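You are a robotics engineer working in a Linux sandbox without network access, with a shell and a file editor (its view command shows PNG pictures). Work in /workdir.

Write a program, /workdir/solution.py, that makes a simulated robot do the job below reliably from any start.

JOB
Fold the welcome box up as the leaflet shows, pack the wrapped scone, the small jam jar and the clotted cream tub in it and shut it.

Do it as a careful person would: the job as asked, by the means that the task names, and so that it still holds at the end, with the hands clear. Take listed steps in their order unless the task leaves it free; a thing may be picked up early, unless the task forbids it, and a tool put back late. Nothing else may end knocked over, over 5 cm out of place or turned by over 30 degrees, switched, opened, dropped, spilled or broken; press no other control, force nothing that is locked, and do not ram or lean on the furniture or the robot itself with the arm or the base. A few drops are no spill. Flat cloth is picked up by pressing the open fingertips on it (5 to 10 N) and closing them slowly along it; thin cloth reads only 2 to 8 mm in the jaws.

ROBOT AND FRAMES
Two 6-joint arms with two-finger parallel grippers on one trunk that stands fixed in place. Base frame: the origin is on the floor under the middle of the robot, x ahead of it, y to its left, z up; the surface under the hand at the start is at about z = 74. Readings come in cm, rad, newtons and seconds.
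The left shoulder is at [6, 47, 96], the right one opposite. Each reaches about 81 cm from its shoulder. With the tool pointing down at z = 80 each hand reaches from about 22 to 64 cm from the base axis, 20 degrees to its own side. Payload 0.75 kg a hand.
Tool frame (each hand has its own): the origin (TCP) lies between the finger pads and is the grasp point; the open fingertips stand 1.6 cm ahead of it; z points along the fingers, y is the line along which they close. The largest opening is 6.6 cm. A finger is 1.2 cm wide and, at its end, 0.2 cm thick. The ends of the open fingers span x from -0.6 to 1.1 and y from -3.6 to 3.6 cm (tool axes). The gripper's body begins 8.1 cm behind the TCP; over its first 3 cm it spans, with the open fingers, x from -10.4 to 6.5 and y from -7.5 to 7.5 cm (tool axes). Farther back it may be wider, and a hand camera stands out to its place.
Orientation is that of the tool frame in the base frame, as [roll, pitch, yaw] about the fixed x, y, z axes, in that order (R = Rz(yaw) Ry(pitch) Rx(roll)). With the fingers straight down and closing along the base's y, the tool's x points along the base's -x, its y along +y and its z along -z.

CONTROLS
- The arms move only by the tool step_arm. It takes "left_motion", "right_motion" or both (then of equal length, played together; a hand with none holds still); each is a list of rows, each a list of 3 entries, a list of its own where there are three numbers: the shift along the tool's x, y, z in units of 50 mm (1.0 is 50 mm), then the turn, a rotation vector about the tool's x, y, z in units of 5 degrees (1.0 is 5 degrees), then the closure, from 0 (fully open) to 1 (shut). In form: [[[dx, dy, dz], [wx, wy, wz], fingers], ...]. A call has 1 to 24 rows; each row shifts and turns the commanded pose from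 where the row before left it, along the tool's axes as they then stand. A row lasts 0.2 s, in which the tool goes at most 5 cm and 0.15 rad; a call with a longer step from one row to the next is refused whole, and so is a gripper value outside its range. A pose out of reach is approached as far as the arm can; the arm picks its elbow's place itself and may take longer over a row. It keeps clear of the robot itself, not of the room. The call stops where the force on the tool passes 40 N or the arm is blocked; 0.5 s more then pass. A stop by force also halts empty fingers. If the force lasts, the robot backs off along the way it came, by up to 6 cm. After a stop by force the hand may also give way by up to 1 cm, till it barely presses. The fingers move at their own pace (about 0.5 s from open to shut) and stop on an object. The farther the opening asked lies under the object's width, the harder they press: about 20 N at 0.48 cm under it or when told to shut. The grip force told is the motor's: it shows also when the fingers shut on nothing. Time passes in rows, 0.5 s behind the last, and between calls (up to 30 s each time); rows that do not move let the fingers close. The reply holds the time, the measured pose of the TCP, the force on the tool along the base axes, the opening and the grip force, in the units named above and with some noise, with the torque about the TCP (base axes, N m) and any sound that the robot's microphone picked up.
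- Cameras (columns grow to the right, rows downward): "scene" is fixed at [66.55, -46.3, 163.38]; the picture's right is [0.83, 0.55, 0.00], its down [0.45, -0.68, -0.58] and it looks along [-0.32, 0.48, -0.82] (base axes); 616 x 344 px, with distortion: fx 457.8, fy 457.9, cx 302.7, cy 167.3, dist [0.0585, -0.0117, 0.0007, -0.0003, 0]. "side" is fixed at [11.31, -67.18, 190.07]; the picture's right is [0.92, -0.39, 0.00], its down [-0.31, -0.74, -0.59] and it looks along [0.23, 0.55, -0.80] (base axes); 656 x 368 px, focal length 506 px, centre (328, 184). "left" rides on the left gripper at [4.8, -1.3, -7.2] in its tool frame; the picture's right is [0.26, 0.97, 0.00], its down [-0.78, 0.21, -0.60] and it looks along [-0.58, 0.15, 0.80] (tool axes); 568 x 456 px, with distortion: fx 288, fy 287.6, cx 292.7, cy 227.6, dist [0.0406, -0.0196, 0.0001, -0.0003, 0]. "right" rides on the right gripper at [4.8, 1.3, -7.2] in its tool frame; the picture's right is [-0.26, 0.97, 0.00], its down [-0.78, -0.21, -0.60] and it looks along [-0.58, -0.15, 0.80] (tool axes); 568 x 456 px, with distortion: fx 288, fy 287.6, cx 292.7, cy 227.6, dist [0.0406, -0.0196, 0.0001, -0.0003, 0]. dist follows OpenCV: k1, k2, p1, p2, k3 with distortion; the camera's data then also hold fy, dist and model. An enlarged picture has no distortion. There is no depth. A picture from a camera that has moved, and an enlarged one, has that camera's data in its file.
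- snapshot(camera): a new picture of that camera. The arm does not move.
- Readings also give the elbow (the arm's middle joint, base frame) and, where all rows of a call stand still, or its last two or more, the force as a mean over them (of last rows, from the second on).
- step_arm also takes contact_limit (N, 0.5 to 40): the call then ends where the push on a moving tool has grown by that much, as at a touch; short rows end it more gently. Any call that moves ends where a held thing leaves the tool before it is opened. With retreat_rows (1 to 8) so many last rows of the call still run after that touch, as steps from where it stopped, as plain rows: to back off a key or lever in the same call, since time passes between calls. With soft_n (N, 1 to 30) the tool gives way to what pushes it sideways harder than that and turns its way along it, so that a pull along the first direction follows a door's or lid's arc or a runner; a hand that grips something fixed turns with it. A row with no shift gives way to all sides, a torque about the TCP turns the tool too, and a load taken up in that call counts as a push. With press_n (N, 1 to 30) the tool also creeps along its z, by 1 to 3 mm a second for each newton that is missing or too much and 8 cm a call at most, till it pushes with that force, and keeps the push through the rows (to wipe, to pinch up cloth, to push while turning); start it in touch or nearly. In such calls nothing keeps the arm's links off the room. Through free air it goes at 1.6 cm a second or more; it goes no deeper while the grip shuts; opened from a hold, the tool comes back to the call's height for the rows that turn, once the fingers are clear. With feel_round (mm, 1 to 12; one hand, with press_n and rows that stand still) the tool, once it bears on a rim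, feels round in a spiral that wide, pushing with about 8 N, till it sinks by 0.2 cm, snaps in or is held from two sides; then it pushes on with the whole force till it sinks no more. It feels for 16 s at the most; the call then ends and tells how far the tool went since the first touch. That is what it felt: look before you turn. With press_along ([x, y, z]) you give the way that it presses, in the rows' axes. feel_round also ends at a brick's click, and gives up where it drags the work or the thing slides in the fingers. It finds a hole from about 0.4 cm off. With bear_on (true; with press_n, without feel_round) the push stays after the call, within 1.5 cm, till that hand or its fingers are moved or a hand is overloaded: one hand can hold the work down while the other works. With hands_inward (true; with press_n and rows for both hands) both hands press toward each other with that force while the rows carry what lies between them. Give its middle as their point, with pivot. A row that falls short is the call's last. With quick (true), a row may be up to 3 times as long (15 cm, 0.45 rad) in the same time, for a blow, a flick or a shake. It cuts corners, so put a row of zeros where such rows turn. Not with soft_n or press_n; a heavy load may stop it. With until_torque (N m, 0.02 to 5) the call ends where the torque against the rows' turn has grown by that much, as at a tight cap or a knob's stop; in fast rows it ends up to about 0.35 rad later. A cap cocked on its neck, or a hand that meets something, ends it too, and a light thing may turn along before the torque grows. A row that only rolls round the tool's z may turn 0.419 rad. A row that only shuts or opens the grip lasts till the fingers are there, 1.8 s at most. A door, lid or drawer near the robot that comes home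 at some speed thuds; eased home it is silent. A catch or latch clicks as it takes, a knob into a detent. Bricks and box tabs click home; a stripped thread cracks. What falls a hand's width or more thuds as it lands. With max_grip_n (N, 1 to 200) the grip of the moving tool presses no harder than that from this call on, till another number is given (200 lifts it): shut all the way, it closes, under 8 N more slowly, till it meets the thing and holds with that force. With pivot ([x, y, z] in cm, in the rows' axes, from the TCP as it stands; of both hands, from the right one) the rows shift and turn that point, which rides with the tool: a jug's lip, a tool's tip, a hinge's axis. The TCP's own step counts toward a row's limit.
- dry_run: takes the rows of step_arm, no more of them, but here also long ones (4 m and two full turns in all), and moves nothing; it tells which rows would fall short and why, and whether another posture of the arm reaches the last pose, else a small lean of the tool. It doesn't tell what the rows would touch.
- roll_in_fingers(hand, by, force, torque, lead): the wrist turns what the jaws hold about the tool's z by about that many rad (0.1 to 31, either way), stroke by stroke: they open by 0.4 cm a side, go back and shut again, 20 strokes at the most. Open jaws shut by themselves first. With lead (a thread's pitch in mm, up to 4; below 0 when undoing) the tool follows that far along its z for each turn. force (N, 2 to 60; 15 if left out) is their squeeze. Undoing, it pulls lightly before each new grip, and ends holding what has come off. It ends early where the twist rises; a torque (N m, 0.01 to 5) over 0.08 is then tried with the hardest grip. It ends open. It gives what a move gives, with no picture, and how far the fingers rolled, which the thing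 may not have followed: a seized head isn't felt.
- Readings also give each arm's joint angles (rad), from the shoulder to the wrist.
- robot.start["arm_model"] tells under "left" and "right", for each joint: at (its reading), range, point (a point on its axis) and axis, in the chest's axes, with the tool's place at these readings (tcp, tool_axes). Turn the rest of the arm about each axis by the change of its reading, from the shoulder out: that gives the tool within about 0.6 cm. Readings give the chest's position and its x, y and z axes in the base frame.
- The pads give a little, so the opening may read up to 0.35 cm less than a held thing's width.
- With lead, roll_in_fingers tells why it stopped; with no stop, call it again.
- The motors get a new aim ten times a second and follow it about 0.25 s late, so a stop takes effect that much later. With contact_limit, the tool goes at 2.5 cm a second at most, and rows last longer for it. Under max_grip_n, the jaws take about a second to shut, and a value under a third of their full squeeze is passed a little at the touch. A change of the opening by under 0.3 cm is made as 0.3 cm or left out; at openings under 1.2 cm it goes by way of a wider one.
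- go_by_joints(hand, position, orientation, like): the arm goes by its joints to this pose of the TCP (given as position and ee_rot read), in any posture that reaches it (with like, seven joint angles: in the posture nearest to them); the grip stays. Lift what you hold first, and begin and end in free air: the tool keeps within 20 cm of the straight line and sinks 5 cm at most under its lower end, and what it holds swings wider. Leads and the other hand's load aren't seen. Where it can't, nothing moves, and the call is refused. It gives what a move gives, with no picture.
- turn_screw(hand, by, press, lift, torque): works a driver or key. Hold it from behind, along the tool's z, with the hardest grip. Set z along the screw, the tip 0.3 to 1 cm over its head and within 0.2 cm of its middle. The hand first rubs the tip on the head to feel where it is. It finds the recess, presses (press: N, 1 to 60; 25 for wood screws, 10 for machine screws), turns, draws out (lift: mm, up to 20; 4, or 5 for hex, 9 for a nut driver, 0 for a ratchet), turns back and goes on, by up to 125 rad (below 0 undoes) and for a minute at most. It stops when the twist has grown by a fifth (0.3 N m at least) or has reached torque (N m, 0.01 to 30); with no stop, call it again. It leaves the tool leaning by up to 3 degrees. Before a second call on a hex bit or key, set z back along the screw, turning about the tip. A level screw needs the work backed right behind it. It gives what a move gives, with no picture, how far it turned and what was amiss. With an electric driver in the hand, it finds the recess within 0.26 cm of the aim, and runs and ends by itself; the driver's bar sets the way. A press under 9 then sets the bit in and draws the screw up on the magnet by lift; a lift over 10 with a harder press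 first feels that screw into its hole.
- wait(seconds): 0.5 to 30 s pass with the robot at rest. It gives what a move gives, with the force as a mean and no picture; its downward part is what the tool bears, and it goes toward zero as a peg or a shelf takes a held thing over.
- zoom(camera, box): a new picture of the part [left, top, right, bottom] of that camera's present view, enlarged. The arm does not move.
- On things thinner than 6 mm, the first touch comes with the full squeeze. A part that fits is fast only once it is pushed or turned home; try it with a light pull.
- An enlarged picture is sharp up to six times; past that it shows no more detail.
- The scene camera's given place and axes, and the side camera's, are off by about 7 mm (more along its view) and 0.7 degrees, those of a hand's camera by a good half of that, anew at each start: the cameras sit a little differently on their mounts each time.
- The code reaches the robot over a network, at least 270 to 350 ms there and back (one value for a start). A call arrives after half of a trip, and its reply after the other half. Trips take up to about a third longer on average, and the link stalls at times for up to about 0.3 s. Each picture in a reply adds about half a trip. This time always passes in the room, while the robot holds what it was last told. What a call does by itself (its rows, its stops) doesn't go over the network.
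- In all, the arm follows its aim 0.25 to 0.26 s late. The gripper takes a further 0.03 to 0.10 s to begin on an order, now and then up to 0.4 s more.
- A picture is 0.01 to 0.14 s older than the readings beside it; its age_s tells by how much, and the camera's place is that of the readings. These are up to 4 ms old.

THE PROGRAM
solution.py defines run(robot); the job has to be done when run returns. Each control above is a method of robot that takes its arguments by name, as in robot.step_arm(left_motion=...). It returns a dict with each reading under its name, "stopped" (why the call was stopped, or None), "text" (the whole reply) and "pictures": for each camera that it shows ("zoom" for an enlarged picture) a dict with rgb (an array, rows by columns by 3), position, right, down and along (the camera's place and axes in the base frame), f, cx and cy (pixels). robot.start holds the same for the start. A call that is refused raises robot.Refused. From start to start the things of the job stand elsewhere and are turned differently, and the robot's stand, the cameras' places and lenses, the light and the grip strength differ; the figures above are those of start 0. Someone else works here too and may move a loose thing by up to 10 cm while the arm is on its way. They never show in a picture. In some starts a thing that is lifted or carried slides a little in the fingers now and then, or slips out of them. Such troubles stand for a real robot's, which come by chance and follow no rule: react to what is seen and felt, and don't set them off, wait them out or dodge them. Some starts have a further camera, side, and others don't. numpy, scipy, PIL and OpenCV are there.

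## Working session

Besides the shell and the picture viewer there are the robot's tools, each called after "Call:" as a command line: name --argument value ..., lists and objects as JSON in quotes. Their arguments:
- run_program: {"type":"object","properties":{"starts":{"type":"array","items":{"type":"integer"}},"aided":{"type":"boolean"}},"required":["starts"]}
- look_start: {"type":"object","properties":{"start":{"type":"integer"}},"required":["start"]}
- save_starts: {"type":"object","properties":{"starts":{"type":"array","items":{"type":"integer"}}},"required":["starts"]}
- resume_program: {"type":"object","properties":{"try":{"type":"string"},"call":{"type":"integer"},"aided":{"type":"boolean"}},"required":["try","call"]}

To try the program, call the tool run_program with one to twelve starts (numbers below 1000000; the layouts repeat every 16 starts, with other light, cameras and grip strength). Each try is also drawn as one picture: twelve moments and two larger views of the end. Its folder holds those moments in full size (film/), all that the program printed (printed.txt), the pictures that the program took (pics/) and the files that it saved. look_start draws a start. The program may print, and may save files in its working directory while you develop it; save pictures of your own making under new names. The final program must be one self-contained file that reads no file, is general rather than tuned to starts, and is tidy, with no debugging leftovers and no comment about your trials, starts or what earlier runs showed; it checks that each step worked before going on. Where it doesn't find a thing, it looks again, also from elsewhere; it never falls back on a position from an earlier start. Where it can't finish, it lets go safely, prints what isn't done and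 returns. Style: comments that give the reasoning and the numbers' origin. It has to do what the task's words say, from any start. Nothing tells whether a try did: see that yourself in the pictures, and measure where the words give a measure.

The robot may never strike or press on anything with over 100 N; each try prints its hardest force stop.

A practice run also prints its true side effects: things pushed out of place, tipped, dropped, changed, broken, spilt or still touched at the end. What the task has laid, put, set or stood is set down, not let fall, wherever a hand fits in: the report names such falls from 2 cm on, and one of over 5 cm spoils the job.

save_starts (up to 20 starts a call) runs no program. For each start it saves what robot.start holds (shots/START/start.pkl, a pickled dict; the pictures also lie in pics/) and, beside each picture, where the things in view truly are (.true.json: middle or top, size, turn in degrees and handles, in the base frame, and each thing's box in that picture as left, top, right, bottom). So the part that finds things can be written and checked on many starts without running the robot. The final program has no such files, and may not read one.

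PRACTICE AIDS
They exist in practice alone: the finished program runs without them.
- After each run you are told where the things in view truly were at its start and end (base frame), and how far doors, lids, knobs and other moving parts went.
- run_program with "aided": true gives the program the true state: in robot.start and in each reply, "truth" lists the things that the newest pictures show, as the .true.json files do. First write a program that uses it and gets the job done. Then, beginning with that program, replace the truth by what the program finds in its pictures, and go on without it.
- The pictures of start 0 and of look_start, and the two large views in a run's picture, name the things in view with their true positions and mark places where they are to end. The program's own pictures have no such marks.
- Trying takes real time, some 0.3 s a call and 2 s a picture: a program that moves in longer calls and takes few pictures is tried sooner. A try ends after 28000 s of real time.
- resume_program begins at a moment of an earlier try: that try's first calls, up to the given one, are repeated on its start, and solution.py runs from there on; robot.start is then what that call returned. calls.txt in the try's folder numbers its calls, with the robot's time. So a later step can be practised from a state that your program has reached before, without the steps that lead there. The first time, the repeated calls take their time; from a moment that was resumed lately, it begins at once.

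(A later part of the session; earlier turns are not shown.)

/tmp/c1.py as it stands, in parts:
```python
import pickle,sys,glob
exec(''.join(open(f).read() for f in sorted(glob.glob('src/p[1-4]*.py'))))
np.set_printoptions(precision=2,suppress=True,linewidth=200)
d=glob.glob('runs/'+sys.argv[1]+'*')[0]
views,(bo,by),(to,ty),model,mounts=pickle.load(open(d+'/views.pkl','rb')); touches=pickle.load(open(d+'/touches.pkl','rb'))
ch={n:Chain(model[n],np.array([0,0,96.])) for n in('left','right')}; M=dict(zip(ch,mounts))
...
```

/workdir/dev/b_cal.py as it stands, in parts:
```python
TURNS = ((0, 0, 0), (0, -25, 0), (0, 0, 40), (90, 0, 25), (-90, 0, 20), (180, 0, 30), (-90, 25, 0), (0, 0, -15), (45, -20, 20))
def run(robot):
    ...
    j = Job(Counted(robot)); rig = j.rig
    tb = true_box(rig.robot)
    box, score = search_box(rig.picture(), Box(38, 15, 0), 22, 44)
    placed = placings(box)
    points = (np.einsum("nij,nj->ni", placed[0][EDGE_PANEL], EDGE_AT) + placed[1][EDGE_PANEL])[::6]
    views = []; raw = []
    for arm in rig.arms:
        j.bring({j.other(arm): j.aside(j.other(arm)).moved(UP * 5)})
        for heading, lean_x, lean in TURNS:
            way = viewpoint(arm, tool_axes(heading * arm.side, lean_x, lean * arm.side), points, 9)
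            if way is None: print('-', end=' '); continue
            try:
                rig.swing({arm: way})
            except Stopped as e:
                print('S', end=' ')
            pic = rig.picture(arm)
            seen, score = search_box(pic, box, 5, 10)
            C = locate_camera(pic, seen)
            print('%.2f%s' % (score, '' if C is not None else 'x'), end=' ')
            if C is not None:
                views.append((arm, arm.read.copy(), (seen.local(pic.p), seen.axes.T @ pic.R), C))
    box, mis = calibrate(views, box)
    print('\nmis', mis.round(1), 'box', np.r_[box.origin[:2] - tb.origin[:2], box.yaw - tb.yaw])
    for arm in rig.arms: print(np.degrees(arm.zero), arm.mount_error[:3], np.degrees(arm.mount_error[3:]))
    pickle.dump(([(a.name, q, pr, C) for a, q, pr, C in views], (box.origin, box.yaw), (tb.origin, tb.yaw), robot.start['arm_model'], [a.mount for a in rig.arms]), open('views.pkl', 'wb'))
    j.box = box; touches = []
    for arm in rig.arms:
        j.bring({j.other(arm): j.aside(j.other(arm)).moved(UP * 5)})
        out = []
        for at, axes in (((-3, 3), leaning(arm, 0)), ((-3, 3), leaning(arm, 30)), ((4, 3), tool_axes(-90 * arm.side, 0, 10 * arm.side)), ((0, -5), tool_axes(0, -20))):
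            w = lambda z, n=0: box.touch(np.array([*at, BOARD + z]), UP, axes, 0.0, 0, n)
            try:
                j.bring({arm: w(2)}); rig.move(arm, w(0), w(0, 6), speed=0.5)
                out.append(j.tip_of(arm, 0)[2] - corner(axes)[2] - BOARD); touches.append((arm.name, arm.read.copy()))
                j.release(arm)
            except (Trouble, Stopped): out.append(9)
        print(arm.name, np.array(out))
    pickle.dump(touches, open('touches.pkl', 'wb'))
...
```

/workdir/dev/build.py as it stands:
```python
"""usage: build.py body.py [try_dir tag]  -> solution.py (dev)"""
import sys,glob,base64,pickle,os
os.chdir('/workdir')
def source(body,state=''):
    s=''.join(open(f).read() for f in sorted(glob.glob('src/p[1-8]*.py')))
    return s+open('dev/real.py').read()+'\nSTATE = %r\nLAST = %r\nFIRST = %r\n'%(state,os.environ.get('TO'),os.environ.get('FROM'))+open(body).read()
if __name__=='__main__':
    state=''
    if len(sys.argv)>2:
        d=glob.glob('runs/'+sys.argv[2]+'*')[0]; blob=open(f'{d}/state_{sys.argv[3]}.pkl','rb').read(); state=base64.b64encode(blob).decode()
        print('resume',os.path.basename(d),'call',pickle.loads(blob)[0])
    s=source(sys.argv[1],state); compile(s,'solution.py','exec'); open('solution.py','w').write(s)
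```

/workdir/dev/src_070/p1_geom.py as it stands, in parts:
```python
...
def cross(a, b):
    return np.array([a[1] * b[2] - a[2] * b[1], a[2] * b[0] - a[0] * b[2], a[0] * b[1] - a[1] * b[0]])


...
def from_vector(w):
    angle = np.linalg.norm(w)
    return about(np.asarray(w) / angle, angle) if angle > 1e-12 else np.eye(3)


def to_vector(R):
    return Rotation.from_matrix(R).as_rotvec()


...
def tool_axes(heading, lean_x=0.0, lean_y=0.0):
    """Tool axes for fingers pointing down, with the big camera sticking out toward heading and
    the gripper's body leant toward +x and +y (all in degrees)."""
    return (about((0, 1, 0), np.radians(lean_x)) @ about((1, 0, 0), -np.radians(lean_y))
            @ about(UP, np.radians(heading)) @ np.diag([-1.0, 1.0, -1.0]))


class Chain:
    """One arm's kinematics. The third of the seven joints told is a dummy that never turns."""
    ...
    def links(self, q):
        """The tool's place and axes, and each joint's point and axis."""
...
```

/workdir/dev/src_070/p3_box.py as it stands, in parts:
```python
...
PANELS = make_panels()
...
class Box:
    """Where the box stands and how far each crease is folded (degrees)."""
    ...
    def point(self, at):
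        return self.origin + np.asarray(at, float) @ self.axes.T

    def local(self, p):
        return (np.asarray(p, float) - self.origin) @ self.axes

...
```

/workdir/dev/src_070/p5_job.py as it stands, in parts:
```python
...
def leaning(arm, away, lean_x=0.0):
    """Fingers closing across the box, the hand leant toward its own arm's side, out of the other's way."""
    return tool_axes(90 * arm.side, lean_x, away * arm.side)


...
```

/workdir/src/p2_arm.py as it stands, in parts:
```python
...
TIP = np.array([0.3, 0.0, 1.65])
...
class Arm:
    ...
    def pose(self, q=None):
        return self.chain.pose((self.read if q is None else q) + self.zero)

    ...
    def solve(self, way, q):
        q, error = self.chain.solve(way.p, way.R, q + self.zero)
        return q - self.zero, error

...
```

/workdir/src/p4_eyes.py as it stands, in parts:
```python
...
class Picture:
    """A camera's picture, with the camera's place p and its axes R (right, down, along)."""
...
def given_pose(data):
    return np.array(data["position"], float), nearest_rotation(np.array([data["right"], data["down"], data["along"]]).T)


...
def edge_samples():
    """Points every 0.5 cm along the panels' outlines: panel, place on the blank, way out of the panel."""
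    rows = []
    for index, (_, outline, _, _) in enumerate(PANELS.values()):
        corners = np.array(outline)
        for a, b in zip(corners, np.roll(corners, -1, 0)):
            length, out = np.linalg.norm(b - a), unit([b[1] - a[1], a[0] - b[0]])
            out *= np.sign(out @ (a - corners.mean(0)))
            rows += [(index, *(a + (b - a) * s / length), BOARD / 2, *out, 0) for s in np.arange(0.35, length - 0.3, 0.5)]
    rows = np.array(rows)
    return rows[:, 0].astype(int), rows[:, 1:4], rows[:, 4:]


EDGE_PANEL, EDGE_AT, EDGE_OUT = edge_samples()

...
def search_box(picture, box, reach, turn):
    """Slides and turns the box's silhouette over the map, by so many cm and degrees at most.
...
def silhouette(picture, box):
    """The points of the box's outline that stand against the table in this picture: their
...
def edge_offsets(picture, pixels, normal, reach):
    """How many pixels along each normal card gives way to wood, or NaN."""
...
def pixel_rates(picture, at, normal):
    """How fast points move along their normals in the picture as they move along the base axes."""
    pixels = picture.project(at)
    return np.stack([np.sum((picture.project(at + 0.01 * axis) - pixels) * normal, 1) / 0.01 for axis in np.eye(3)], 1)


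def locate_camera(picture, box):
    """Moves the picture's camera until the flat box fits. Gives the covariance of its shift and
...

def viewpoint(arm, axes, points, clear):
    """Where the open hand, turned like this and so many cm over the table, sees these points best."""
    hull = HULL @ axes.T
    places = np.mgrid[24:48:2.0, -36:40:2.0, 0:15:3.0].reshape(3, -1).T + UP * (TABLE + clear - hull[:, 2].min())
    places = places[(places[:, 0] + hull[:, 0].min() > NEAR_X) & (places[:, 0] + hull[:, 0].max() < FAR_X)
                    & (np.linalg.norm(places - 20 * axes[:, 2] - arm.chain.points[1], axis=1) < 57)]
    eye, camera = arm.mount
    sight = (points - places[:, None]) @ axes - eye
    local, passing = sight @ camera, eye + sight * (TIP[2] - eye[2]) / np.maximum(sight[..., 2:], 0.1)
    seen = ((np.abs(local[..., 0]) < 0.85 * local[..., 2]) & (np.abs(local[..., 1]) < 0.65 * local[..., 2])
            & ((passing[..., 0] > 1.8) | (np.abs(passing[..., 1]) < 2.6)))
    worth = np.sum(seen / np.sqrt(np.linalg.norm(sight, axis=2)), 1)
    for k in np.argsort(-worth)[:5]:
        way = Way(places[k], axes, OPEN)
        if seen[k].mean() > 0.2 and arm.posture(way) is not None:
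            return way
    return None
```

```bash
cd /workdir; cat > /tmp/c3.py <<'EOF'
import pickle,sys,glob,json
from PIL import Image
exec(''.join(open(f).read() for f in sorted(glob.glob('src/p[1-4]*.py'))))
np.set_printoptions(precision=2,suppress=True,linewidth=200)
d=glob.glob('runs/'+sys.argv[1]+'*')[0]
views,(bo,by),(to,ty),model,mounts=pickle.load(open(d+'/views.pkl','rb'))
box=Box(*to[:2],ty); acc={}
top=[]
for f in sorted(glob.glob(d+'/pics/*.png')):
    if 'scene' in f or 'side' in f or '/000' in f: continue
    data=json.load(open(f[:-4]+'.json')); data['rgb']=np.array(Image.open(f).convert('RGB'))
    pic=Picture(data); seen,sc=search_box(pic,box,5,10); C=locate_camera(pic,seen)
    pan,at,px,nr=silhouette(pic,seen); e=edge_offsets(pic,px,nr,5); rates=np.linalg.norm(pixel_rates(pic,at,nr)[:,:2],axis=1)
    for p,a,v,r in zip(pan,seen.local(at),e,rates):
        if np.isfinite(v) and r>5: acc.setdefault((list(PANELS)[p],round(a[0],2),round(a[1],2)),[]).append((v-np.nanmedian(e))/r)
last=None
for k in sorted(acc,key=lambda k:(list(PANELS).index(k[0]),)):
    m=np.median(acc[k])
    if abs(m)>0.035 and len(acc[k])>1: print(('\n'+k[0]) if k[0]!=last else '','(%.1f,%.1f)%+.2f'%(k[1],k[2],m),end=''); last=k[0]
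EOF
python3 /tmp/c3.py 072; sed -i 's/^    for n,v in((.left.,x\[3:15\])/    if (fix,comp,scale)==(0,0,1): print(np.c_[RAW,E].round(1))\n&/' /tmp/c1.py; python3 /tmp/c1.py 072 | sed -n 10,30p
```

```text
top (-8.3,-13.8)-0.04 (8.3,-13.8)-0.04
inner (-6.1,-19.1)+0.27 (-5.6,-19.1)+0.28 (-5.1,-19.1)+0.27 (-4.6,-19.1)+0.27 (-4.1,-19.1)+0.28 (-3.6,-19.1)+0.28 (-3.1,-19.1)+0.17 (3.4,-19.1)+0.26 (3.9,-19.1)+0.27 (4.4,-19.1)+0.27 (4.9,-19.1)+0.26 (5.4,-19.1)+0.26 (5.9,-19.1)+0.24
lid (8.2,13.8)-0.09 (-8.2,28.4)+0.04 (7.8,28.8)-0.15 (-8.2,27.9)+0.09
flap (1.1,33.1)-0.50 (-6.9,31.8)-0.04 (-7.0,31.3)-0.05 (-7.1,30.8)-0.05 (-7.2,30.4)-0.05 (-7.4,29.9)-0.06 (-7.5,29.4)-0.06 (7.6,29.1)-0.05 (7.3,30.1)-0.04
near wing (-12.4,18.6)-0.04
near back ear (-8.9,13.2)-0.04
far front ear (13.6,-8.9)-0.04
far back ear (13.4,12.0)+0.04 (13.2,12.5)+0.08 (13.0,12.9)+0.06 (12.8,13.4)+0.09fix,comp,scale 0 0 1 cost 142 box [-0.29 -0.12 -0.76] rms [0.25 0.37 0.25 0.13 0.2  0.12] comp [ 0.  0.  0. -0. -0. -0.] scale 0.0095
[[ 0.   0.   0.  -0.1  0.1 -0.   0.5  0.5  0.3 -0.3  0.6 -0.3]
 [ 0.   0.  -0.   0.   0.  -0.2  0.3  0.7 -0.5  0.6  0.  -1.5]
 [ 0.1 -0.   0.1 -0.   0.   0.2  1.  -0.3  0.9 -0.7 -0.9  1.5]
 [-0.1 -0.1 -0.1  0.2 -0.3  0.1 -2.1 -3.  -1.5  0.3  0.1  0.5]
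 [-0.1 -0.   0.1 -0.  -0.2  0.  -1.5 -0.4  2.  -0.4 -1.7  0.3]
 [ 0.   0.   0.1  0.3  0.2  0.1  1.2  0.4  2.   2.   0.8  1. ]
 [ 0.   0.1 -0.1  0.1 -0.1  0.  -0.   0.9 -0.8  0.8 -0.4  0.2]
 [ 0.  -0.  -0.  -0.  -0.  -0.1  0.   0.2 -0.4 -0.  -0.  -1.3]
 [ 0.1  0.   0.1  0.   0.2 -0.1  1.7  0.1  1.3  0.5 -0.1 -0.7]
 [ 0.   0.1  0.1  0.1  0.2 -0.1  0.4  2.   1.1  0.4 -0.4 -0.2]
 [-0.  -0.  -0.1  0.1  0.   0.2  0.1 -0.8 -1.5  0.6  0.6  1.4]
 [ 0.1 -0.   0.   0.1  0.2  0.   0.6 -0.6  0.3  0.5  0.3  0.4]
 [-0.  -0.  -0.1  0.1 -0.1  0.  -0.3 -0.7 -3.1  0.5 -0.5  0. ]
 [-1.   1.6 -1.   0.4 -0.5 -0.3 -5.1  1.3  0.8  0.7  2.5  1.1]
 [ 0.  -0.  -0.   0.1  0.  -0.   0.6 -0.9 -1.2  0.4 -0.3  0. ]
 [ 0.   0.1 -0.  -0.2  0.  -0.1  0.3  1.5 -0.5 -0.3 -0.3 -0.4]
 [ 0.1  0.1  0.2  0.1  0.5  0.   1.3  0.   0.9  1.2  0.5  1.1]]
     [ 0.95  0.54  0.05 -1.95 -0.66 -1.07] [ 0.01 -0.24  0.37] [-0.38 -0.02  0.03] [-0.39 -0.39 -0.44 -0.37]
     [-1.08 -0.2   0.4   1.69  1.56 -4.47] [-0.07 -0.07  0.43] [-0.2  -0.44 -0.03] [-0.01 -0.02]
fix,comp,scale 0 1 1 cost 132 box [-0.34 -0.14 -0.77] rms [0.25 0.36 0.25 0.11 0.21 0.12] comp [ 0.    0.02  0.08 -0.04 -0.36 -0.35] scale 0.0100
```

```bash
cd /workdir; python3 - <<'EOF'
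s=open('src/p4_eyes.py').read()
s=s.replace('''    rows = np.array(rows)
    return rows[:, 0]''','''    rows = np.array(rows)
    # The inner wall's tabs and the flap's thumb notch are not part of the outlines.
    across, along = np.abs(rows[:, 1]), rows[:, 2]
    rows = rows[~((along < -19.1) & (across > 2.6) & (across < 6.8) | (along > 33) & (across < 1.8))]
    return rows[:, 0]''')
open('src/p4_eyes.py','w').write(s)
EOF
cat > /tmp/c4.py <<'EOF'
import pickle,sys,glob,json
from PIL import Image
exec(''.join(open(f).read() for f in sorted(glob.glob('src/p[1-4]*.py'))))
np.set_printoptions(precision=2,suppress=True,linewidth=200)
d=glob.glob('runs/'+sys.argv[1]+'*')[0]
_,(bo,by),(to,ty),model,mounts=pickle.load(open(d+'/views.pkl','rb')); touches=pickle.load(open(d+'/touches.pkl','rb'))
ch={n:Chain(model[n],np.array([0,0,96.])) for n in('left','right')}; M=dict(zip(ch,mounts))
box=Box(*to[:2],ty); views=[]
old={n:[v[1] for v in _ if v[0]==n] for n in ch}
for f in sorted(glob.glob(d+'/pics/*.png')):
    if 'scene' in f or 'side' in f or '/000' in f: continue
    n='left' if 'left' in f else 'right'
    data=json.load(open(f[:-4]+'.json')); data['rgb']=np.array(Image.open(f).convert('RGB'))
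    eye,cam=given_pose(data); R=cam@M[n][1].T; P=eye-R@M[n][0]
    q0=min(old[n],key=lambda q:np.linalg.norm(ch[n].pose(q)[0]-P)+20*np.linalg.norm(ch[n].pose(q)[1]-R)); q,err=ch[n].solve(P,R,q0)
    if err>.05: continue
    pic=Picture(data); seen,sc=search_box(pic,box,5,10); C=locate_camera(pic,seen)
    if C is not None: views.append((n,q,(seen.local(pic.p),seen.axes.T@pic.R),C))
def grav(c,q):
    p,R,pts,axs=c.links(q)
    coms=[(1,0.8,(pts[1]+pts[2])/2),(2,0.4,(pts[2]+pts[3])/2),(3,0.4,(pts[3]+pts[4])/2),(5,1.0,p+R@np.array([-1.0,0,-11]))]
    t=np.zeros(6)
    for k,m,cc in coms:
        for j in range(k+1): t[j]+=np.cross(cc-pts[j],[0,0,-9.81*m])@axs[j]/100
    return t
G=[grav(ch[v[0]],v[1]) for v in views]; print(len(views))
play=np.diag([0.03]*3+[0.0017]*3)**2; W=[np.linalg.inv(np.linalg.cholesky(v[3]+play)) for v in views]
for fix,comp,scale,tch in ((0,0,0,0),(0,0,1,0),(0,1,0,0),(0,0,0,1),(0,0,1,1),(0,1,0,1),(0,1,1,1)):
    prior=np.r_[[.03,.03,.2] if fix else [5,5,5],np.tile([.02,.02,.02,.04,.04,.06]+[.3,.3,.5]+[.005]*3,2),np.full(6,.02 if comp else 1e-6),.02 if scale else 1e-6]
    def tz(x):
        z=[]
        for n,q in touches:
            v=x[3:15] if n=='left' else x[15:27]
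            p,R=ch[n].pose(q+v[:6]+x[27:33]*grav(ch[n],q)); z.append((p+R@TIP)[2]-.5*abs(R[2,0])-74.3)
        return np.array(z)
    def f(x,raw=0):
        b=Box(*(np.r_[to[:2],ty]+x[:3])); E=[];RAW=[]
        for (n,q,(p,R),C),w,g in zip(views,W,G):
            v=x[3:15] if n=='left' else x[15:27]
            tp,tR=ch[n].pose(q+v[:6]+x[27:33]*g); at=tp+tR@(M[n][0]+v[6:9]); ax=tR@from_vector(v[9:])@M[n][1]
            e=np.r_[b.point(p*(1+x[33]))-at,to_vector(b.axes@R@ax.T)]; E.append(w@e)
            RAW.append(np.r_[e[:3]+np.cross(e[3:],tp-at),np.degrees(e[3:])])
        return (np.array(E),np.array(RAW)) if raw else np.r_[np.ravel(E),x/prior,tz(x)/.05*tch]
    r=least_squares(f,np.zeros(34),x_scale=prior,loss='cauchy',f_scale=2); x=r.x; E,RAW=f(x,1)
    print('fix,comp,scale,touch',fix,comp,scale,tch,'cost %.0f'%(2*r.cost),'box',x[:3],'mad',1.48*np.median(abs(RAW),0),'comp',np.degrees(x[27:33]),'scale %.4f'%x[33], tz(x))
    for n,v in(('left',x[3:15]),('right',x[15:27])): print('    ',np.degrees(v[:6]),v[6:9],np.degrees(v[9:]))
EOF
python3 /tmp/c4.py 072
```

```text
17
fix,comp,scale,touch 0 0 0 0 cost 97 box [-0.41 -0.15 -0.79] mad [0.05 0.05 0.06 0.1  0.17 0.11] comp [ 0.  0.  0.  0.  0. -0.] scale 0.0000 [-0.38 -0.37 -0.43 -0.37 -0.04 -0.06]
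     [ 1.07  0.45  0.22 -1.86 -0.76 -1.01] [-0.18 -0.21  0.64] [-0.41 -0.04  0.02]
     [-0.98 -0.11  0.29  1.71  1.59 -4.35] [-0.16 -0.08  0.6 ] [-0.17 -0.43 -0.02]
fix,comp,scale,touch 0 0 1 0 cost 76 box [-0.26 -0.15 -0.78] mad [0.02 0.05 0.09 0.13 0.14 0.08] comp [ 0.  0.  0. -0. -0.  0.] scale 0.0083 [-0.37 -0.36 -0.42 -0.35 -0.03 -0.04]
     [ 0.92  0.51  0.07 -1.89 -0.71 -1.13] [-0.04 -0.26  0.42] [-0.43 -0.01  0.03]
     [-1.13 -0.12  0.29  1.7   1.61 -4.5 ] [-0.08 -0.07  0.4 ] [-0.19 -0.4  -0.02]
fix,comp,scale,touch 0 1 0 0 cost 86 box [-0.55 -0.15 -0.74] mad [0.06 0.05 0.06 0.14 0.13 0.11] comp [-0.    0.03  0.21  0.11 -0.09 -0.04] scale 0.0000 [-0.26 -0.21 -0.38 -0.32 -0.04 -0.05]
     [ 1.16 -0.07 -0.35 -1.87 -0.82 -0.86] [-0.16 -0.27  0.69] [-0.39 -0.04  0.03]
     [-0.9  -0.52 -0.35  1.74  1.53 -4.33] [-0.15 -0.06  0.6 ] [-0.19 -0.42 -0.02]
fix,comp,scale,touch 0 0 0 1 cost 131 box [-0.52 -0.12 -0.65] mad [0.1  0.04 0.17 0.17 0.12 0.11] comp [-0.  0.  0.  0.  0. -0.] scale 0.0000 [-0.08 -0.08 -0.11 -0.04 -0.01 -0.02]
     [ 1.08 -0.05  0.57 -1.81 -0.77 -0.88] [-0.15 -0.27  0.84] [-0.5   0.01  0.03]
     [-0.9  -0.2   0.4   1.71  1.57 -4.42] [-0.15 -0.09  0.62] [-0.18 -0.42 -0.02]
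fix,comp,scale,touch 0 0 1 1 cost 110 box [-0.38 -0.07 -0.62] mad [0.05 0.05 0.13 0.15 0.11 0.08] comp [-0.  0.  0.  0.  0. -0.] scale 0.0093 [-0.08 -0.09 -0.11 -0.04 -0.   -0.01]
     [ 0.9   0.03  0.42 -1.84 -0.68 -1.01] [ 0.04 -0.3   0.57] [-0.51  0.    0.02]
     [-1.01 -0.17  0.34  1.7   1.61 -4.53] [-0.07 -0.07  0.39] [-0.2  -0.39 -0.02]
fix,comp,scale,touch 0 1 0 1 cost 107 box [-0.57 -0.15 -0.66] mad [0.07 0.06 0.09 0.17 0.13 0.09] comp [ 0.    0.02  0.31  0.23 -0.17 -0.03] scale 0.0000 [-0.05  0.   -0.16 -0.11  0.01 -0.01]
     [ 1.15 -0.17 -0.69 -1.84 -0.74 -0.79] [-0.16 -0.3   0.83] [-0.42 -0.04  0.03]
     [-0.91 -0.43 -0.74  1.76  1.55 -4.43] [-0.16 -0.08  0.61] [-0.2  -0.41 -0.02]
fix,comp,scale,touch 0 1 1 1 cost 99 box [-0.45 -0.13 -0.67] mad [0.04 0.05 0.07 0.15 0.13 0.1 ] comp [ 0.    0.01  0.25  0.15 -0.24 -0.05] scale 0.0060 [-0.06 -0.02 -0.16 -0.1   0.01 -0.01]
     [ 1.01 -0.03 -0.62 -1.85 -0.69 -0.94] [-0.05 -0.31  0.65] [-0.45 -0.03  0.03]
     [-1.01 -0.33 -0.57  1.74  1.57 -4.51] [-0.1  -0.07  0.45] [-0.2  -0.39 -0.02]
```

```bash
cd /workdir; python3 - <<'EOF'
s=open('dev/b_cal.py').read()
s=s.replace("for heading, lean_x, lean in TURNS:","for (heading, lean_x, lean), clear in [(t, c) for t in TURNS + ((90, 0, 50), (0, 20, 10)) for c in (4.5, 12)]:").replace("points, 9)","points, clear)")
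s=s.replace("print('%.2f%s' % (score, '' if C is not None else 'x'), end=' ')","print('.' if C is not None else 'x', end='')")
s=s.replace("for at, axes in (((-3, 3), leaning(arm, 0)), ((-3, 3), leaning(arm, 30)), ((4, 3), tool_axes(-90 * arm.side, 0, 10 * arm.side)), ((0, -5), tool_axes(0, -20))):",
 "for at, axes in (((-5, -3), leaning(arm, 0)), ((-5, -3), leaning(arm, 25)), ((-5, -3), tool_axes(0, 0, 55 * arm.side)), ((-5, -3), tool_axes(180, 0, 55 * arm.side)), ((-2, -3), tool_axes(0, -30)), ((-5, -12), leaning(arm, 25)), ((-5, 15), leaning(arm, 25))):")
s=s.replace("print('\\nmis', mis.round(1), 'box'","print('\\nbox'")
open('dev/b_cal2.py','w').write(s)
EOF
python3 dev/build.py dev/b_cal2.py
```

```text
(no output)
```

Call:
run_program --starts '[5,13]' --aided true

```text
start 5: the program ran to its end; ended at 311 s after 174 calls; force stops 0; side effects: none; picture: runs/073_start5/film.png
truly, at the start (base frame, cm): welcome box middle [44.8, 3.0, 74.1], turned -6.0 degrees; wrapped scone middle [61.6, -16.2, 75.5], turned 135.0 degrees; welcome box inside top [44.8, 3.2, 74.3], turned -6.0 degrees; small jam jar middle [44.7, -21.6, 75.6], turned 63.0 degrees; clotted cream tub middle [38.3, -30.2, 75.3], turned -17.0 degrees; welcome box left side middle [33.6, 4.3, 74.1], turned to -0.0 degrees (shut 90.0, open 0.0); welcome box left back ear middle [34.8, 15.0, 74.1], turned to 0.0 degrees (shut 90.0, open 0.0); welcome box back wall middle [46.0, 13.8, 74.1], turned to -0.0 degrees (shut 90.0, open 0.0); welcome box left front ear middle [32.4, -6.4, 74.1], turned to -0.0 degrees (shut 90.0, open 0.0); welcome box front wall middle [43.6, -7.7, 74.1], turned to -0.0 degrees (shut 90.0, open 0.0); welcome box inner wall middle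 [43.0, -13.6, 74.1], turned to -0.0 degrees (shut 90.0, open 0.0); welcome box left lid wing middle [37.0, 25.5, 74.1], turned to 0.0 degrees (shut 90.0, open 0.0); welcome box wall top middle [43.3, -10.7, 74.1], turned to -0.0 degrees (shut 90.0, open 0.0); welcome box lid middle [47.2, 24.0, 74.1], turned to 0.0 degrees (shut 90.0, open 0.0); welcome box right side middle [56.1, 1.8, 74.1], turned to -0.0 degrees (shut 90.0, open 0.0); welcome box right back ear middle [57.2, 12.5, 74.1], turned to 0.0 degrees (shut 90.0, open 0.0)
truly, at the end (base frame, cm): welcome box middle [45.4, 3.6, 74.2], turned -7.0 degrees; wrapped scone middle [61.6, -16.2, 75.5], turned 135.0 degrees; welcome box inside top [45.4, 3.8, 74.3], turned -7.0 degrees; small jam jar middle [44.7, -21.6, 75.6], turned 63.0 degrees; clotted cream tub middle [38.3, -30.2, 75.3], turned -17.0 degrees; welcome box left lid wing middle [37.7, 26.1, 74.2], turned to 0.0 degrees (shut 90.0, open 0.0); welcome box lid middle [47.8, 24.6, 74.1], turned to 0.0 degrees (shut 90.0, open 0.0); welcome box lid flap middle [48.9, 34.4, 74.1], turned to 0.0 degrees (shut 90.0, open 0.0); welcome box left back ear middle [35.4, 15.6, 74.2], turned to 0.0 degrees (shut 90.0, open 0.0); welcome box inner wall middle [43.5, -13.0, 74.2], turned to 0.3 degrees (shut 90.0, open 0.0); welcome box back wall middle [46.6, 14.4, 74.2], turned to -0.0 degrees (shut 90.0, open 0.0); welcome box wall top middle [43.8, -10.1, 74.2], turned to 0.2 degrees (shut 90.0, open 0.0); welcome box right lid wing middle [58.0, 23.8, 74.2], turned to 0.0 degrees (shut 90.0, open 0.0); welcome box front wall middle [44.2, -7.1, 74.2], turned to -0.0 degrees (shut 90.0, open 0.0); welcome box left front ear middle [33.0, -5.8, 74.2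], turned to 0.0 degrees (shut 90.0, open 0.0); welcome box left side middle [34.2, 4.9, 74.2], turned to 0.0 degrees (shut 90.0, open 0.0)
truly, parts that move: welcome box left side turns from 90 (shut) to 0 (open) degrees: -0 at the start, -0 to -0 on the way, 0 at the end; welcome box left back ear turns from 90 (shut) to 0 (open) degrees: 0 at the start, 0 to 0 on the way, 0 at the end; welcome box back wall turns from 90 (shut) to 0 (open) degrees: -0 at the start, -0 to -0 on the way, -0 at the end; welcome box left front ear turns from 90 (shut) to 0 (open) degrees: -0 at the start, -0 to -0 on the way, 0 at the end; welcome box front wall turns from 90 (shut) to 0 (open) degrees: -0 at the start, -0 to 0.1 on the way, -0 at the end; welcome box inner wall turns from 90 (shut) to 0 (open) degrees: -0 at the start, -0 to 0.3 on the way, 0.3 at the end; welcome box left lid wing turns from 90 (shut) to 0 (open) degrees: 0 at the start, 0 to 0 on the way, 0 at the end; welcome box wall top turns from 90 (shut) to 0 (open) degrees: -0 at the start, -0.3 to 0.2 on the way, 0.2 at the end
..........xx................................
box [-0.47 -0.13 -0.89]
[ 1.1   0.37  0.3  -1.88 -0.78 -1.07] [-0.14 -0.16  0.62] [-0.32 -0.04  0.03]
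[-0.91 -0.29  0.54  1.7   1.46 -4.19] [-0.16 -0.04  0.66] [-0.1  -0.42 -0.03]
left [-0.32 -0.32  0.68  0.68 -0.27 -0.32 -0.37]
right [-0.02  0.02  1.1   1.12 -0.01 -0.02  9.  ]

start 13: the program ran to its end; ended at 302 s after 174 calls; force stops 0; side effects: none; picture: runs/073_start13/film.png
truly, at the start (base frame, cm): welcome box middle [36.5, 9.6, 74.1], turned 8.0 degrees; wrapped scone middle [56.1, -11.2, 75.5], turned 140.0 degrees; welcome box inside top [36.5, 9.8, 74.3], turned 8.0 degrees; small jam jar middle [37.9, -16.4, 75.6], turned 19.0 degrees; clotted cream tub middle [36.8, -26.2, 75.3], turned -172.0 degrees; welcome box left side middle [25.3, 8.0, 74.1], turned to -0.0 degrees (shut 90.0, open 0.0); welcome box front wall middle [38.1, -1.1, 74.1], turned to -0.0 degrees (shut 90.0, open 0.0); welcome box back wall middle [34.9, 20.3, 74.1], turned to -0.0 degrees (shut 90.0, open 0.0); welcome box wall top middle [38.5, -4.0, 74.1], turned to -0.0 degrees (shut 90.0, open 0.0); welcome box left front ear middle [26.9, -2.7, 74.1], turned to -0.0 degrees (shut 90.0, open 0.0); welcome box right side middle [47.7, 11.3, 74.1], turned to -0.0 degrees (shut 90.0, open 0.0); welcome box left back ear middle [23.7, 18.6, 74.1], turned to 0.0 degrees (shut 90.0, open 0.0); welcome box inner wall middle [38.9, -7.0, 74.1], turned to -0.0 degrees (shut 90.0, open 0.0); welcome box right front ear middle [49.2, 0.6, 74.1], turned to -0.0 degrees (shut 90.0, open 0.0); welcome box right back ear middle [46.1, 21.9, 74.1], turned to 0.0 degrees (shut 90.0, open 0.0); welcome box lid middle [33.4, 30.5, 74.1], turned to 0.0 degrees (shut 90.0, open 0.0)
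truly, at the end (base frame, cm): welcome box middle [37.1, 9.8, 74.2], turned 9.0 degrees; wrapped scone middle [56.1, -11.2, 75.5], turned 140.0 degrees; welcome box inside top [37.0, 9.9, 74.3], turned 9.0 degrees; small jam jar middle [37.9, -16.4, 75.6], turned 19.0 degrees; clotted cream tub middle [36.8, -26.2, 75.3], turned -172.0 degrees; welcome box lid middle [33.8, 30.6, 74.1], turned to 0.0 degrees (shut 90.0, open 0.0); welcome box right lid wing middle [43.9, 32.5, 74.2], turned to 0.0 degrees (shut 90.0, open 0.0); welcome box back wall middle [35.4, 20.5, 74.1], turned to 0.0 degrees (shut 90.0, open 0.0); welcome box lid flap middle [32.3, 40.4, 74.2], turned to 0.0 degrees (shut 90.0, open 0.0); welcome box left lid wing middle [23.6, 29.4, 74.2], turned to 0.0 degrees (shut 90.0, open 0.0); welcome box right back ear middle [46.6, 22.1, 74.2], turned to 0.0 degrees (shut 90.0, open 0.0); welcome box left back ear middle [24.2, 18.6, 74.2], turned to 0.1 degrees (shut 90.0, open 0.0); welcome box right side middle [48.2, 11.5, 74.2], turned to 0.0 degrees (shut 90.0, open 0.0); welcome box inner wall middle [39.6, -6.8, 74.2], turned to 0.2 degrees (shut 90.0, open 0.0); welcome box left side middle [25.9, 8.0, 74.2], turned to 0.0 degrees (shut 90.0, open 0.0); welcome box wall top middle [39.2, -3.9, 74.1], turned to -0.0 degrees (shut 90.0, open 0.0)
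truly, parts that move: welcome box left side turns from 90 (shut) to 0 (open) degrees: -0 at the start, -0 to -0 on the way, 0 at the end; welcome box front wall turns from 90 (shut) to 0 (open) degrees: -0 at the start, -0 to 0.1 on the way, -0 at the end; welcome box back wall turns from 90 (shut) to 0 (open) degrees: -0 at the start, -0 to 0.1 on the way, 0 at the end; welcome box wall top turns from 90 (shut) to 0 (open) degrees: -0 at the start, -0.2 to -0 on the way, -0 at the end; welcome box left front ear turns from 90 (shut) to 0 (open) degrees: -0 at the start, -0 to -0 on the way, 0 at the end; welcome box right side turns from 90 (shut) to 0 (open) degrees: -0 at the start, -0 to -0 on the way, 0 at the end; welcome box left back ear turns from 90 (shut) to 0 (open) degrees: 0 at the start, 0 to 0.1 on the way, 0.1 at the end; welcome box inner wall turns from 90 (shut) to 0 (open) degrees: -0 at the start, -0 to 0.2 on the way, 0.2 at the end
............................................
box [-0.09  0.18  0.03]
[ 0.66  0.29 -0.15 -1.88  0.08 -1.86] [-0.13 -0.02  0.44] [0.33 0.43 0.02]
[ 0.31  0.05  0.   -0.05 -0.55  2.18] [ 0.23  0.08 -0.42] [-0.36 -0.17  0.01]
left [-0.12 -0.09  1.01  1.03 -0.08 -0.09 -0.07]
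right [-0.21 -0.18  0.92  0.89 -0.19 -0.14  9.  ]
```

```bash
cd /workdir; cat > /tmp/c5.py <<'EOF'
import pickle,sys,glob,json
exec(''.join(open(f).read() for f in sorted(glob.glob('src/p[1-4]*.py'))))
np.set_printoptions(precision=2,suppress=True,linewidth=200)
d='runs/'+sys.argv[1]
views,(bo,by),(to,ty),model,mounts=pickle.load(open(d+'/views.pkl','rb')); touches=pickle.load(open(d+'/touches.pkl','rb'))
ch={n:Chain(model[n],np.array([0,0,96.])) for n in('left','right')}; M=dict(zip(ch,mounts))
touches=[(n,q) for n,q in touches if ch[n].pose(q)[1][2,2]<-.75]
def grav(c,q):
    p,R,pts,axs=c.links(q)
    coms=[(1,0.8,(pts[1]+pts[2])/2),(2,0.4,(pts[2]+pts[3])/2),(3,0.4,(pts[3]+pts[4])/2),(5,1.0,p+R@np.array([-1.0,0,-11]))]
    t=np.zeros(6)
    for k,m,cc in coms:
        for j in range(k+1): t[j]+=np.cross(cc-pts[j],[0,0,-9.81*m])@axs[j]/100
    return t
G=[grav(ch[v[0]],v[1]) for v in views]; GT=[grav(ch[n],q) for n,q in touches]
play=np.diag([0.02]*3+[0.001]*3)**2; W=[np.linalg.inv(np.linalg.cholesky(v[3]+play)) for v in views]
groups=dict(off=[.02,.02,.02,.04,.04,.06],mp=[.3,.3,.5],mr=[.006]*3,comp=[.02]*6,base=[.5]*3,foc=[.01],gain=[.01]*6,scale=[.01],tool=[.3],bl=[.005]*6)
for extra in ('','comp','base','foc','gain','scale','bl','comp scale','comp scale foc base gain bl'):
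    names=['off','mp','mr']+extra.split(); pr=np.concatenate([groups[k] for k in names]); prior=np.r_[5,5,5,pr,pr]
    def unpack(x):
        out={}
        for n,v in zip(ch,x[3:].reshape(2,-1)):
            P={k:np.zeros(len(g)) for k,g in groups.items()}; i=0
            for k in names: P[k]=v[i:i+len(groups[k])]; i+=len(groups[k])
            out[n]=P
        return out
    def pose(n,q,g,P):
        p,R=ch[n].pose(q+P['off']+P['comp']*g+P['gain']*(q-ch[n].q0)+P['bl']*np.tanh(g/.05)); return p+P['base'],R
    def tz(U):
        z=[]
        for (n,q),g in zip(touches,GT):
            p,R=pose(n,q,g,U[n]); z.append((p+R@TIP)[2]-.5*abs(R[2,0])-74.3)
        return np.array(z)
    def f(x,raw=0):
        b=Box(*(np.r_[to[:2],ty]+x[:3])); E=[];RAW=[]; U=unpack(x)
        for (n,q,(p,R),C),w,g in zip(views,W,G):
            P=U[n]; tp,tR=pose(n,q,g,P); at=tp+tR@(M[n][0]+P['mp']); ax=tR@from_vector(P['mr'])@M[n][1]
            e=np.r_[b.point(p*(1+P['scale']))-at+ax[:,2]*P['foc']*np.linalg.norm(p-[0,7,0]),to_vector(b.axes@R@ax.T)]; E.append(w@e)
            RAW.append(np.r_[e[:3]+np.cross(e[3:],tp-at),np.degrees(e[3:])])
        return (np.array(E),np.array(RAW)) if raw else np.r_[np.ravel(E),x/prior]
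    r=least_squares(f,np.zeros(len(prior)),x_scale=prior,loss='soft_l1',f_scale=2,max_nfev=15); x=r.x; E,RAW=f(x,1); U=unpack(x)
    print('%-10s'%extra,'cost %.0f'%(2*r.cost),'box',x[:3],'mad',1.48*np.median(abs(RAW),0),tz(U))
    for n in ch: print('    ',U[n]['mp'],*[np.degrees(U[n][k]) if k in('comp','bl') else U[n][k]*(1 if k=='base' else 100) for k in extra.split()])
EOF
python3 /tmp/c5.py 073_start5 > /tmp/o5 & python3 /tmp/c5.py 073_start13 > /tmp/o13; wait; cat /tmp/o5 /tmp/o13
```

```text
           cost 468 box [-0.45 -0.13 -0.89] mad [0.08 0.06 0.1  0.12 0.27 0.1 ] [-0.33 -0.32 -0.27 -0.31 -0.36 -0.01  0.03  0.01 -0.01]
     [-0.15 -0.16  0.62]
     [-0.16 -0.04  0.65]
comp       cost 390 box [-0.45  0.04 -0.68] mad [0.1  0.06 0.06 0.12 0.28 0.08] [-0.38 -0.32 -0.3  -0.41 -0.26 -0.    0.01  0.03 -0.06]
     [-0.11 -0.16  0.6 ] [ 0.    0.05  0.12 -0.08  0.02  0.18]
     [-0.17 -0.06  0.62] [ 0.   -0.05  0.08 -0.14  0.02 -0.43]
base       cost 355 box [-0.35 -0.11 -0.73] mad [0.08 0.06 0.08 0.09 0.21 0.08] [-0.31 -0.29 -0.25 -0.3  -0.31 -0.16 -0.15 -0.14 -0.2 ]
     [-0.15 -0.1   0.66] [-0.12 -0.18  0.19]
     [-0.14 -0.09  0.47] [ 0.13  0.18 -0.37]
foc        cost 451 box [-0.44 -0.14 -0.91] mad [0.09 0.06 0.1  0.11 0.25 0.09] [-0.35 -0.34 -0.29 -0.33 -0.38 -0.01  0.03  0.01 -0.01]
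     [-0.09 -0.18  0.51] [-0.36]
     [-0.03  0.    0.47] [-0.66]
gain       cost 402 box [-0.4   0.04 -0.76] mad [0.08 0.05 0.07 0.12 0.22 0.06] [-0.53 -0.47 -0.42 -0.55 -0.44 -0.15 -0.12 -0.11 -0.17]
     [-0.08 -0.1   0.48] [-0.35  0.11 -0.37  0.09  0.09 -0.13]
     [-0.19 -0.01  0.47] [-0.57 -0.3  -0.01  0.34 -0.14  0.02]
scale      cost 361 box [-0.32 -0.05 -0.84] mad [0.06 0.05 0.09 0.12 0.17 0.08] [-0.35 -0.34 -0.29 -0.33 -0.38  0.03  0.07  0.05  0.03]
     [-0.09 -0.15  0.52] [0.34]
     [-0.03 -0.03  0.36] [1.36]
bl         cost 449 box [-0.45 -0.13 -0.9 ] mad [0.09 0.06 0.1  0.16 0.26 0.09] [-0.34 -0.33 -0.28 -0.32 -0.37  0.02  0.05  0.04  0.01]
     [-0.14 -0.16  0.61] [ 0.    0.02  0.02 -0.03  0.04 -0.03]
     [-0.16 -0.05  0.68] [-0.   -0.02  0.03  0.02  0.05 -0.02]
comp scale cost 300 box [-0.34  0.08 -0.67] mad [0.08 0.04 0.04 0.08 0.22 0.07] [-0.43 -0.37 -0.34 -0.46 -0.32 -0.    0.01  0.03 -0.07]
     [-0.05 -0.15  0.5 ] [-0.    0.06  0.05 -0.12 -0.    0.15] [0.35]
     [-0.02 -0.04  0.3 ] [-0.   -0.03 -0.03 -0.18 -0.08 -0.63] [1.4]
comp scale foc base gain bl cost 223 box [-0.4 -0.  -0.6] mad [0.06 0.03 0.06 0.08 0.18 0.06] [-0.3  -0.27 -0.23 -0.32 -0.24 -0.22 -0.18 -0.16 -0.25]
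     [-0.09 -0.12  0.57] [ 0.    0.09 -0.02  0.01  0.06  0.08] [0.23] [0.12] [-0.14 -0.16  0.11] [-0.19 -0.74 -0.29  0.13  0.04 -0.08] [-0.   -0.03  0.04  0.02  0.02 -0.01]
     [-0.   -0.04  0.16] [ 0.   -0.05 -0.   -0.2  -0.5  -0.32] [0.76] [-0.23] [ 0.14  0.16 -0.43] [ 0.03  0.14 -0.42  0.03 -0.42  0.04] [ 0.   -0.01  0.04 -0.01 -0.   -0.07]
           cost 559 box [-0.13  0.15  0.02] mad [0.14 0.07 0.11 0.16 0.31 0.09] [-0.13 -0.1  -0.09 -0.1  -0.07 -0.23 -0.2  -0.21 -0.15]
     [-0.14 -0.04  0.43]
     [ 0.25  0.07 -0.47]
comp       cost 487 box [-0.05  0.29  0.17] mad [0.14 0.08 0.12 0.14 0.28 0.07] [-0.08 -0.02 -0.05 -0.07  0.04 -0.24 -0.24 -0.21 -0.22]
     [-0.13 -0.03  0.44] [0.   0.02 0.08 0.23 0.09 0.7 ]
     [ 0.25  0.03 -0.55] [-0.   -0.08  0.16 -0.28 -0.22 -0.83]
base       cost 470 box [0.02 0.07 0.01] mad [0.16 0.05 0.11 0.18 0.27 0.08] [-0.22 -0.18 -0.17 -0.19 -0.15 -0.27 -0.27 -0.26 -0.25]
     [-0.1   0.01  0.36] [ 0.06 -0.2  -0.1 ]
     [ 0.25  0.02 -0.58] [-0.06  0.2  -0.35]
foc        cost 525 box [-0.13  0.15 -0.01] mad [0.14 0.06 0.1  0.14 0.32 0.08] [-0.15 -0.12 -0.11 -0.12 -0.08 -0.19 -0.17 -0.18 -0.12]
     [ 0.   -0.06  0.24] [-0.67]
     [ 0.46  0.15 -0.73] [-1.11]
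gain       cost 475 box [-0.02  0.31  0.16] mad [0.14 0.07 0.11 0.14 0.27 0.08] [-0.13 -0.09 -0.1  -0.11 -0.05 -0.22 -0.25 -0.21 -0.25]
     [-0.11 -0.03  0.4 ] [-0.13 -0.04 -0.22 -0.23 -0.21 -0.04]
     [ 0.26  0.06 -0.65] [-0.66 -1.07 -0.43  0.41 -0.21 -0.03]
scale      cost 436 box [0.02 0.22 0.04] mad [0.14 0.07 0.09 0.15 0.25 0.07] [-0.16 -0.13 -0.11 -0.13 -0.09 -0.06 -0.03 -0.04 -0.  ]
     [-0.06 -0.03  0.32] [0.38]
     [ 0.4   0.12 -0.71] [1.56]
bl         cost 531 box [-0.11  0.18  0.05] mad [0.14 0.06 0.11 0.15 0.28 0.08] [-0.11 -0.08 -0.08 -0.08 -0.06 -0.23 -0.2  -0.2  -0.15]
     [-0.14 -0.03  0.44] [-0.    0.02 -0.01  0.04  0.03  0.04]
     [ 0.26  0.06 -0.46] [-0.    0.01 -0.01 -0.03  0.07 -0.06]
comp scale cost 398 box [0.03 0.34 0.16] mad [0.13 0.05 0.08 0.14 0.24 0.08] [-0.1  -0.04 -0.07 -0.09  0.02 -0.13 -0.13 -0.1  -0.14]
     [-0.09 -0.02  0.38] [0.   0.02 0.09 0.22 0.06 0.65] [0.16]
     [ 0.39  0.1  -0.78] [ 0.   -0.05  0.01 -0.28 -0.2  -0.84] [1.5]
comp scale foc base gain bl cost 331 box [-0.09  0.12  0.09] mad [0.13 0.07 0.07 0.12 0.2  0.07] [-0.18 -0.1  -0.13 -0.17 -0.01 -0.3  -0.23 -0.23 -0.2 ]
     [ 0.01 -0.03  0.21] [ 0.    0.03  0.12  0.27 -0.06  0.49] [-0.09] [-0.51] [-0.02 -0.25 -0.13] [-0.05 -0.01 -0.12 -0.06 -0.19 -0.03] [ 0.   -0.01 -0.02 -0.05 -0.01 -0.  ]
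     [ 0.45  0.11 -0.9 ] [ 0.   -0.06  0.09 -0.21 -0.82 -0.42] [0.43] [-0.65] [ 0.02  0.25 -0.53] [ 0.19  0.08 -0.7  -0.04 -0.8   0.05] [ 0.   -0.01  0.   -0.02 -0.01 -0.07]
```

```bash
cd /workdir; python3 - <<'EOF'
from PIL import Image
import glob
fs=sorted(glob.glob('runs/073_start13/pics/*_right.png'))
a=Image.open(fs[5]); b=Image.open(fs[9]); c=Image.open(fs[19])
W=Image.new('RGB',(568*3,456)); 
for i,x in enumerate((a,b,c)): W.paste(x,(568*i,0))
W.save('/tmp/a.png')
EOF
```

```text
(no output)
```

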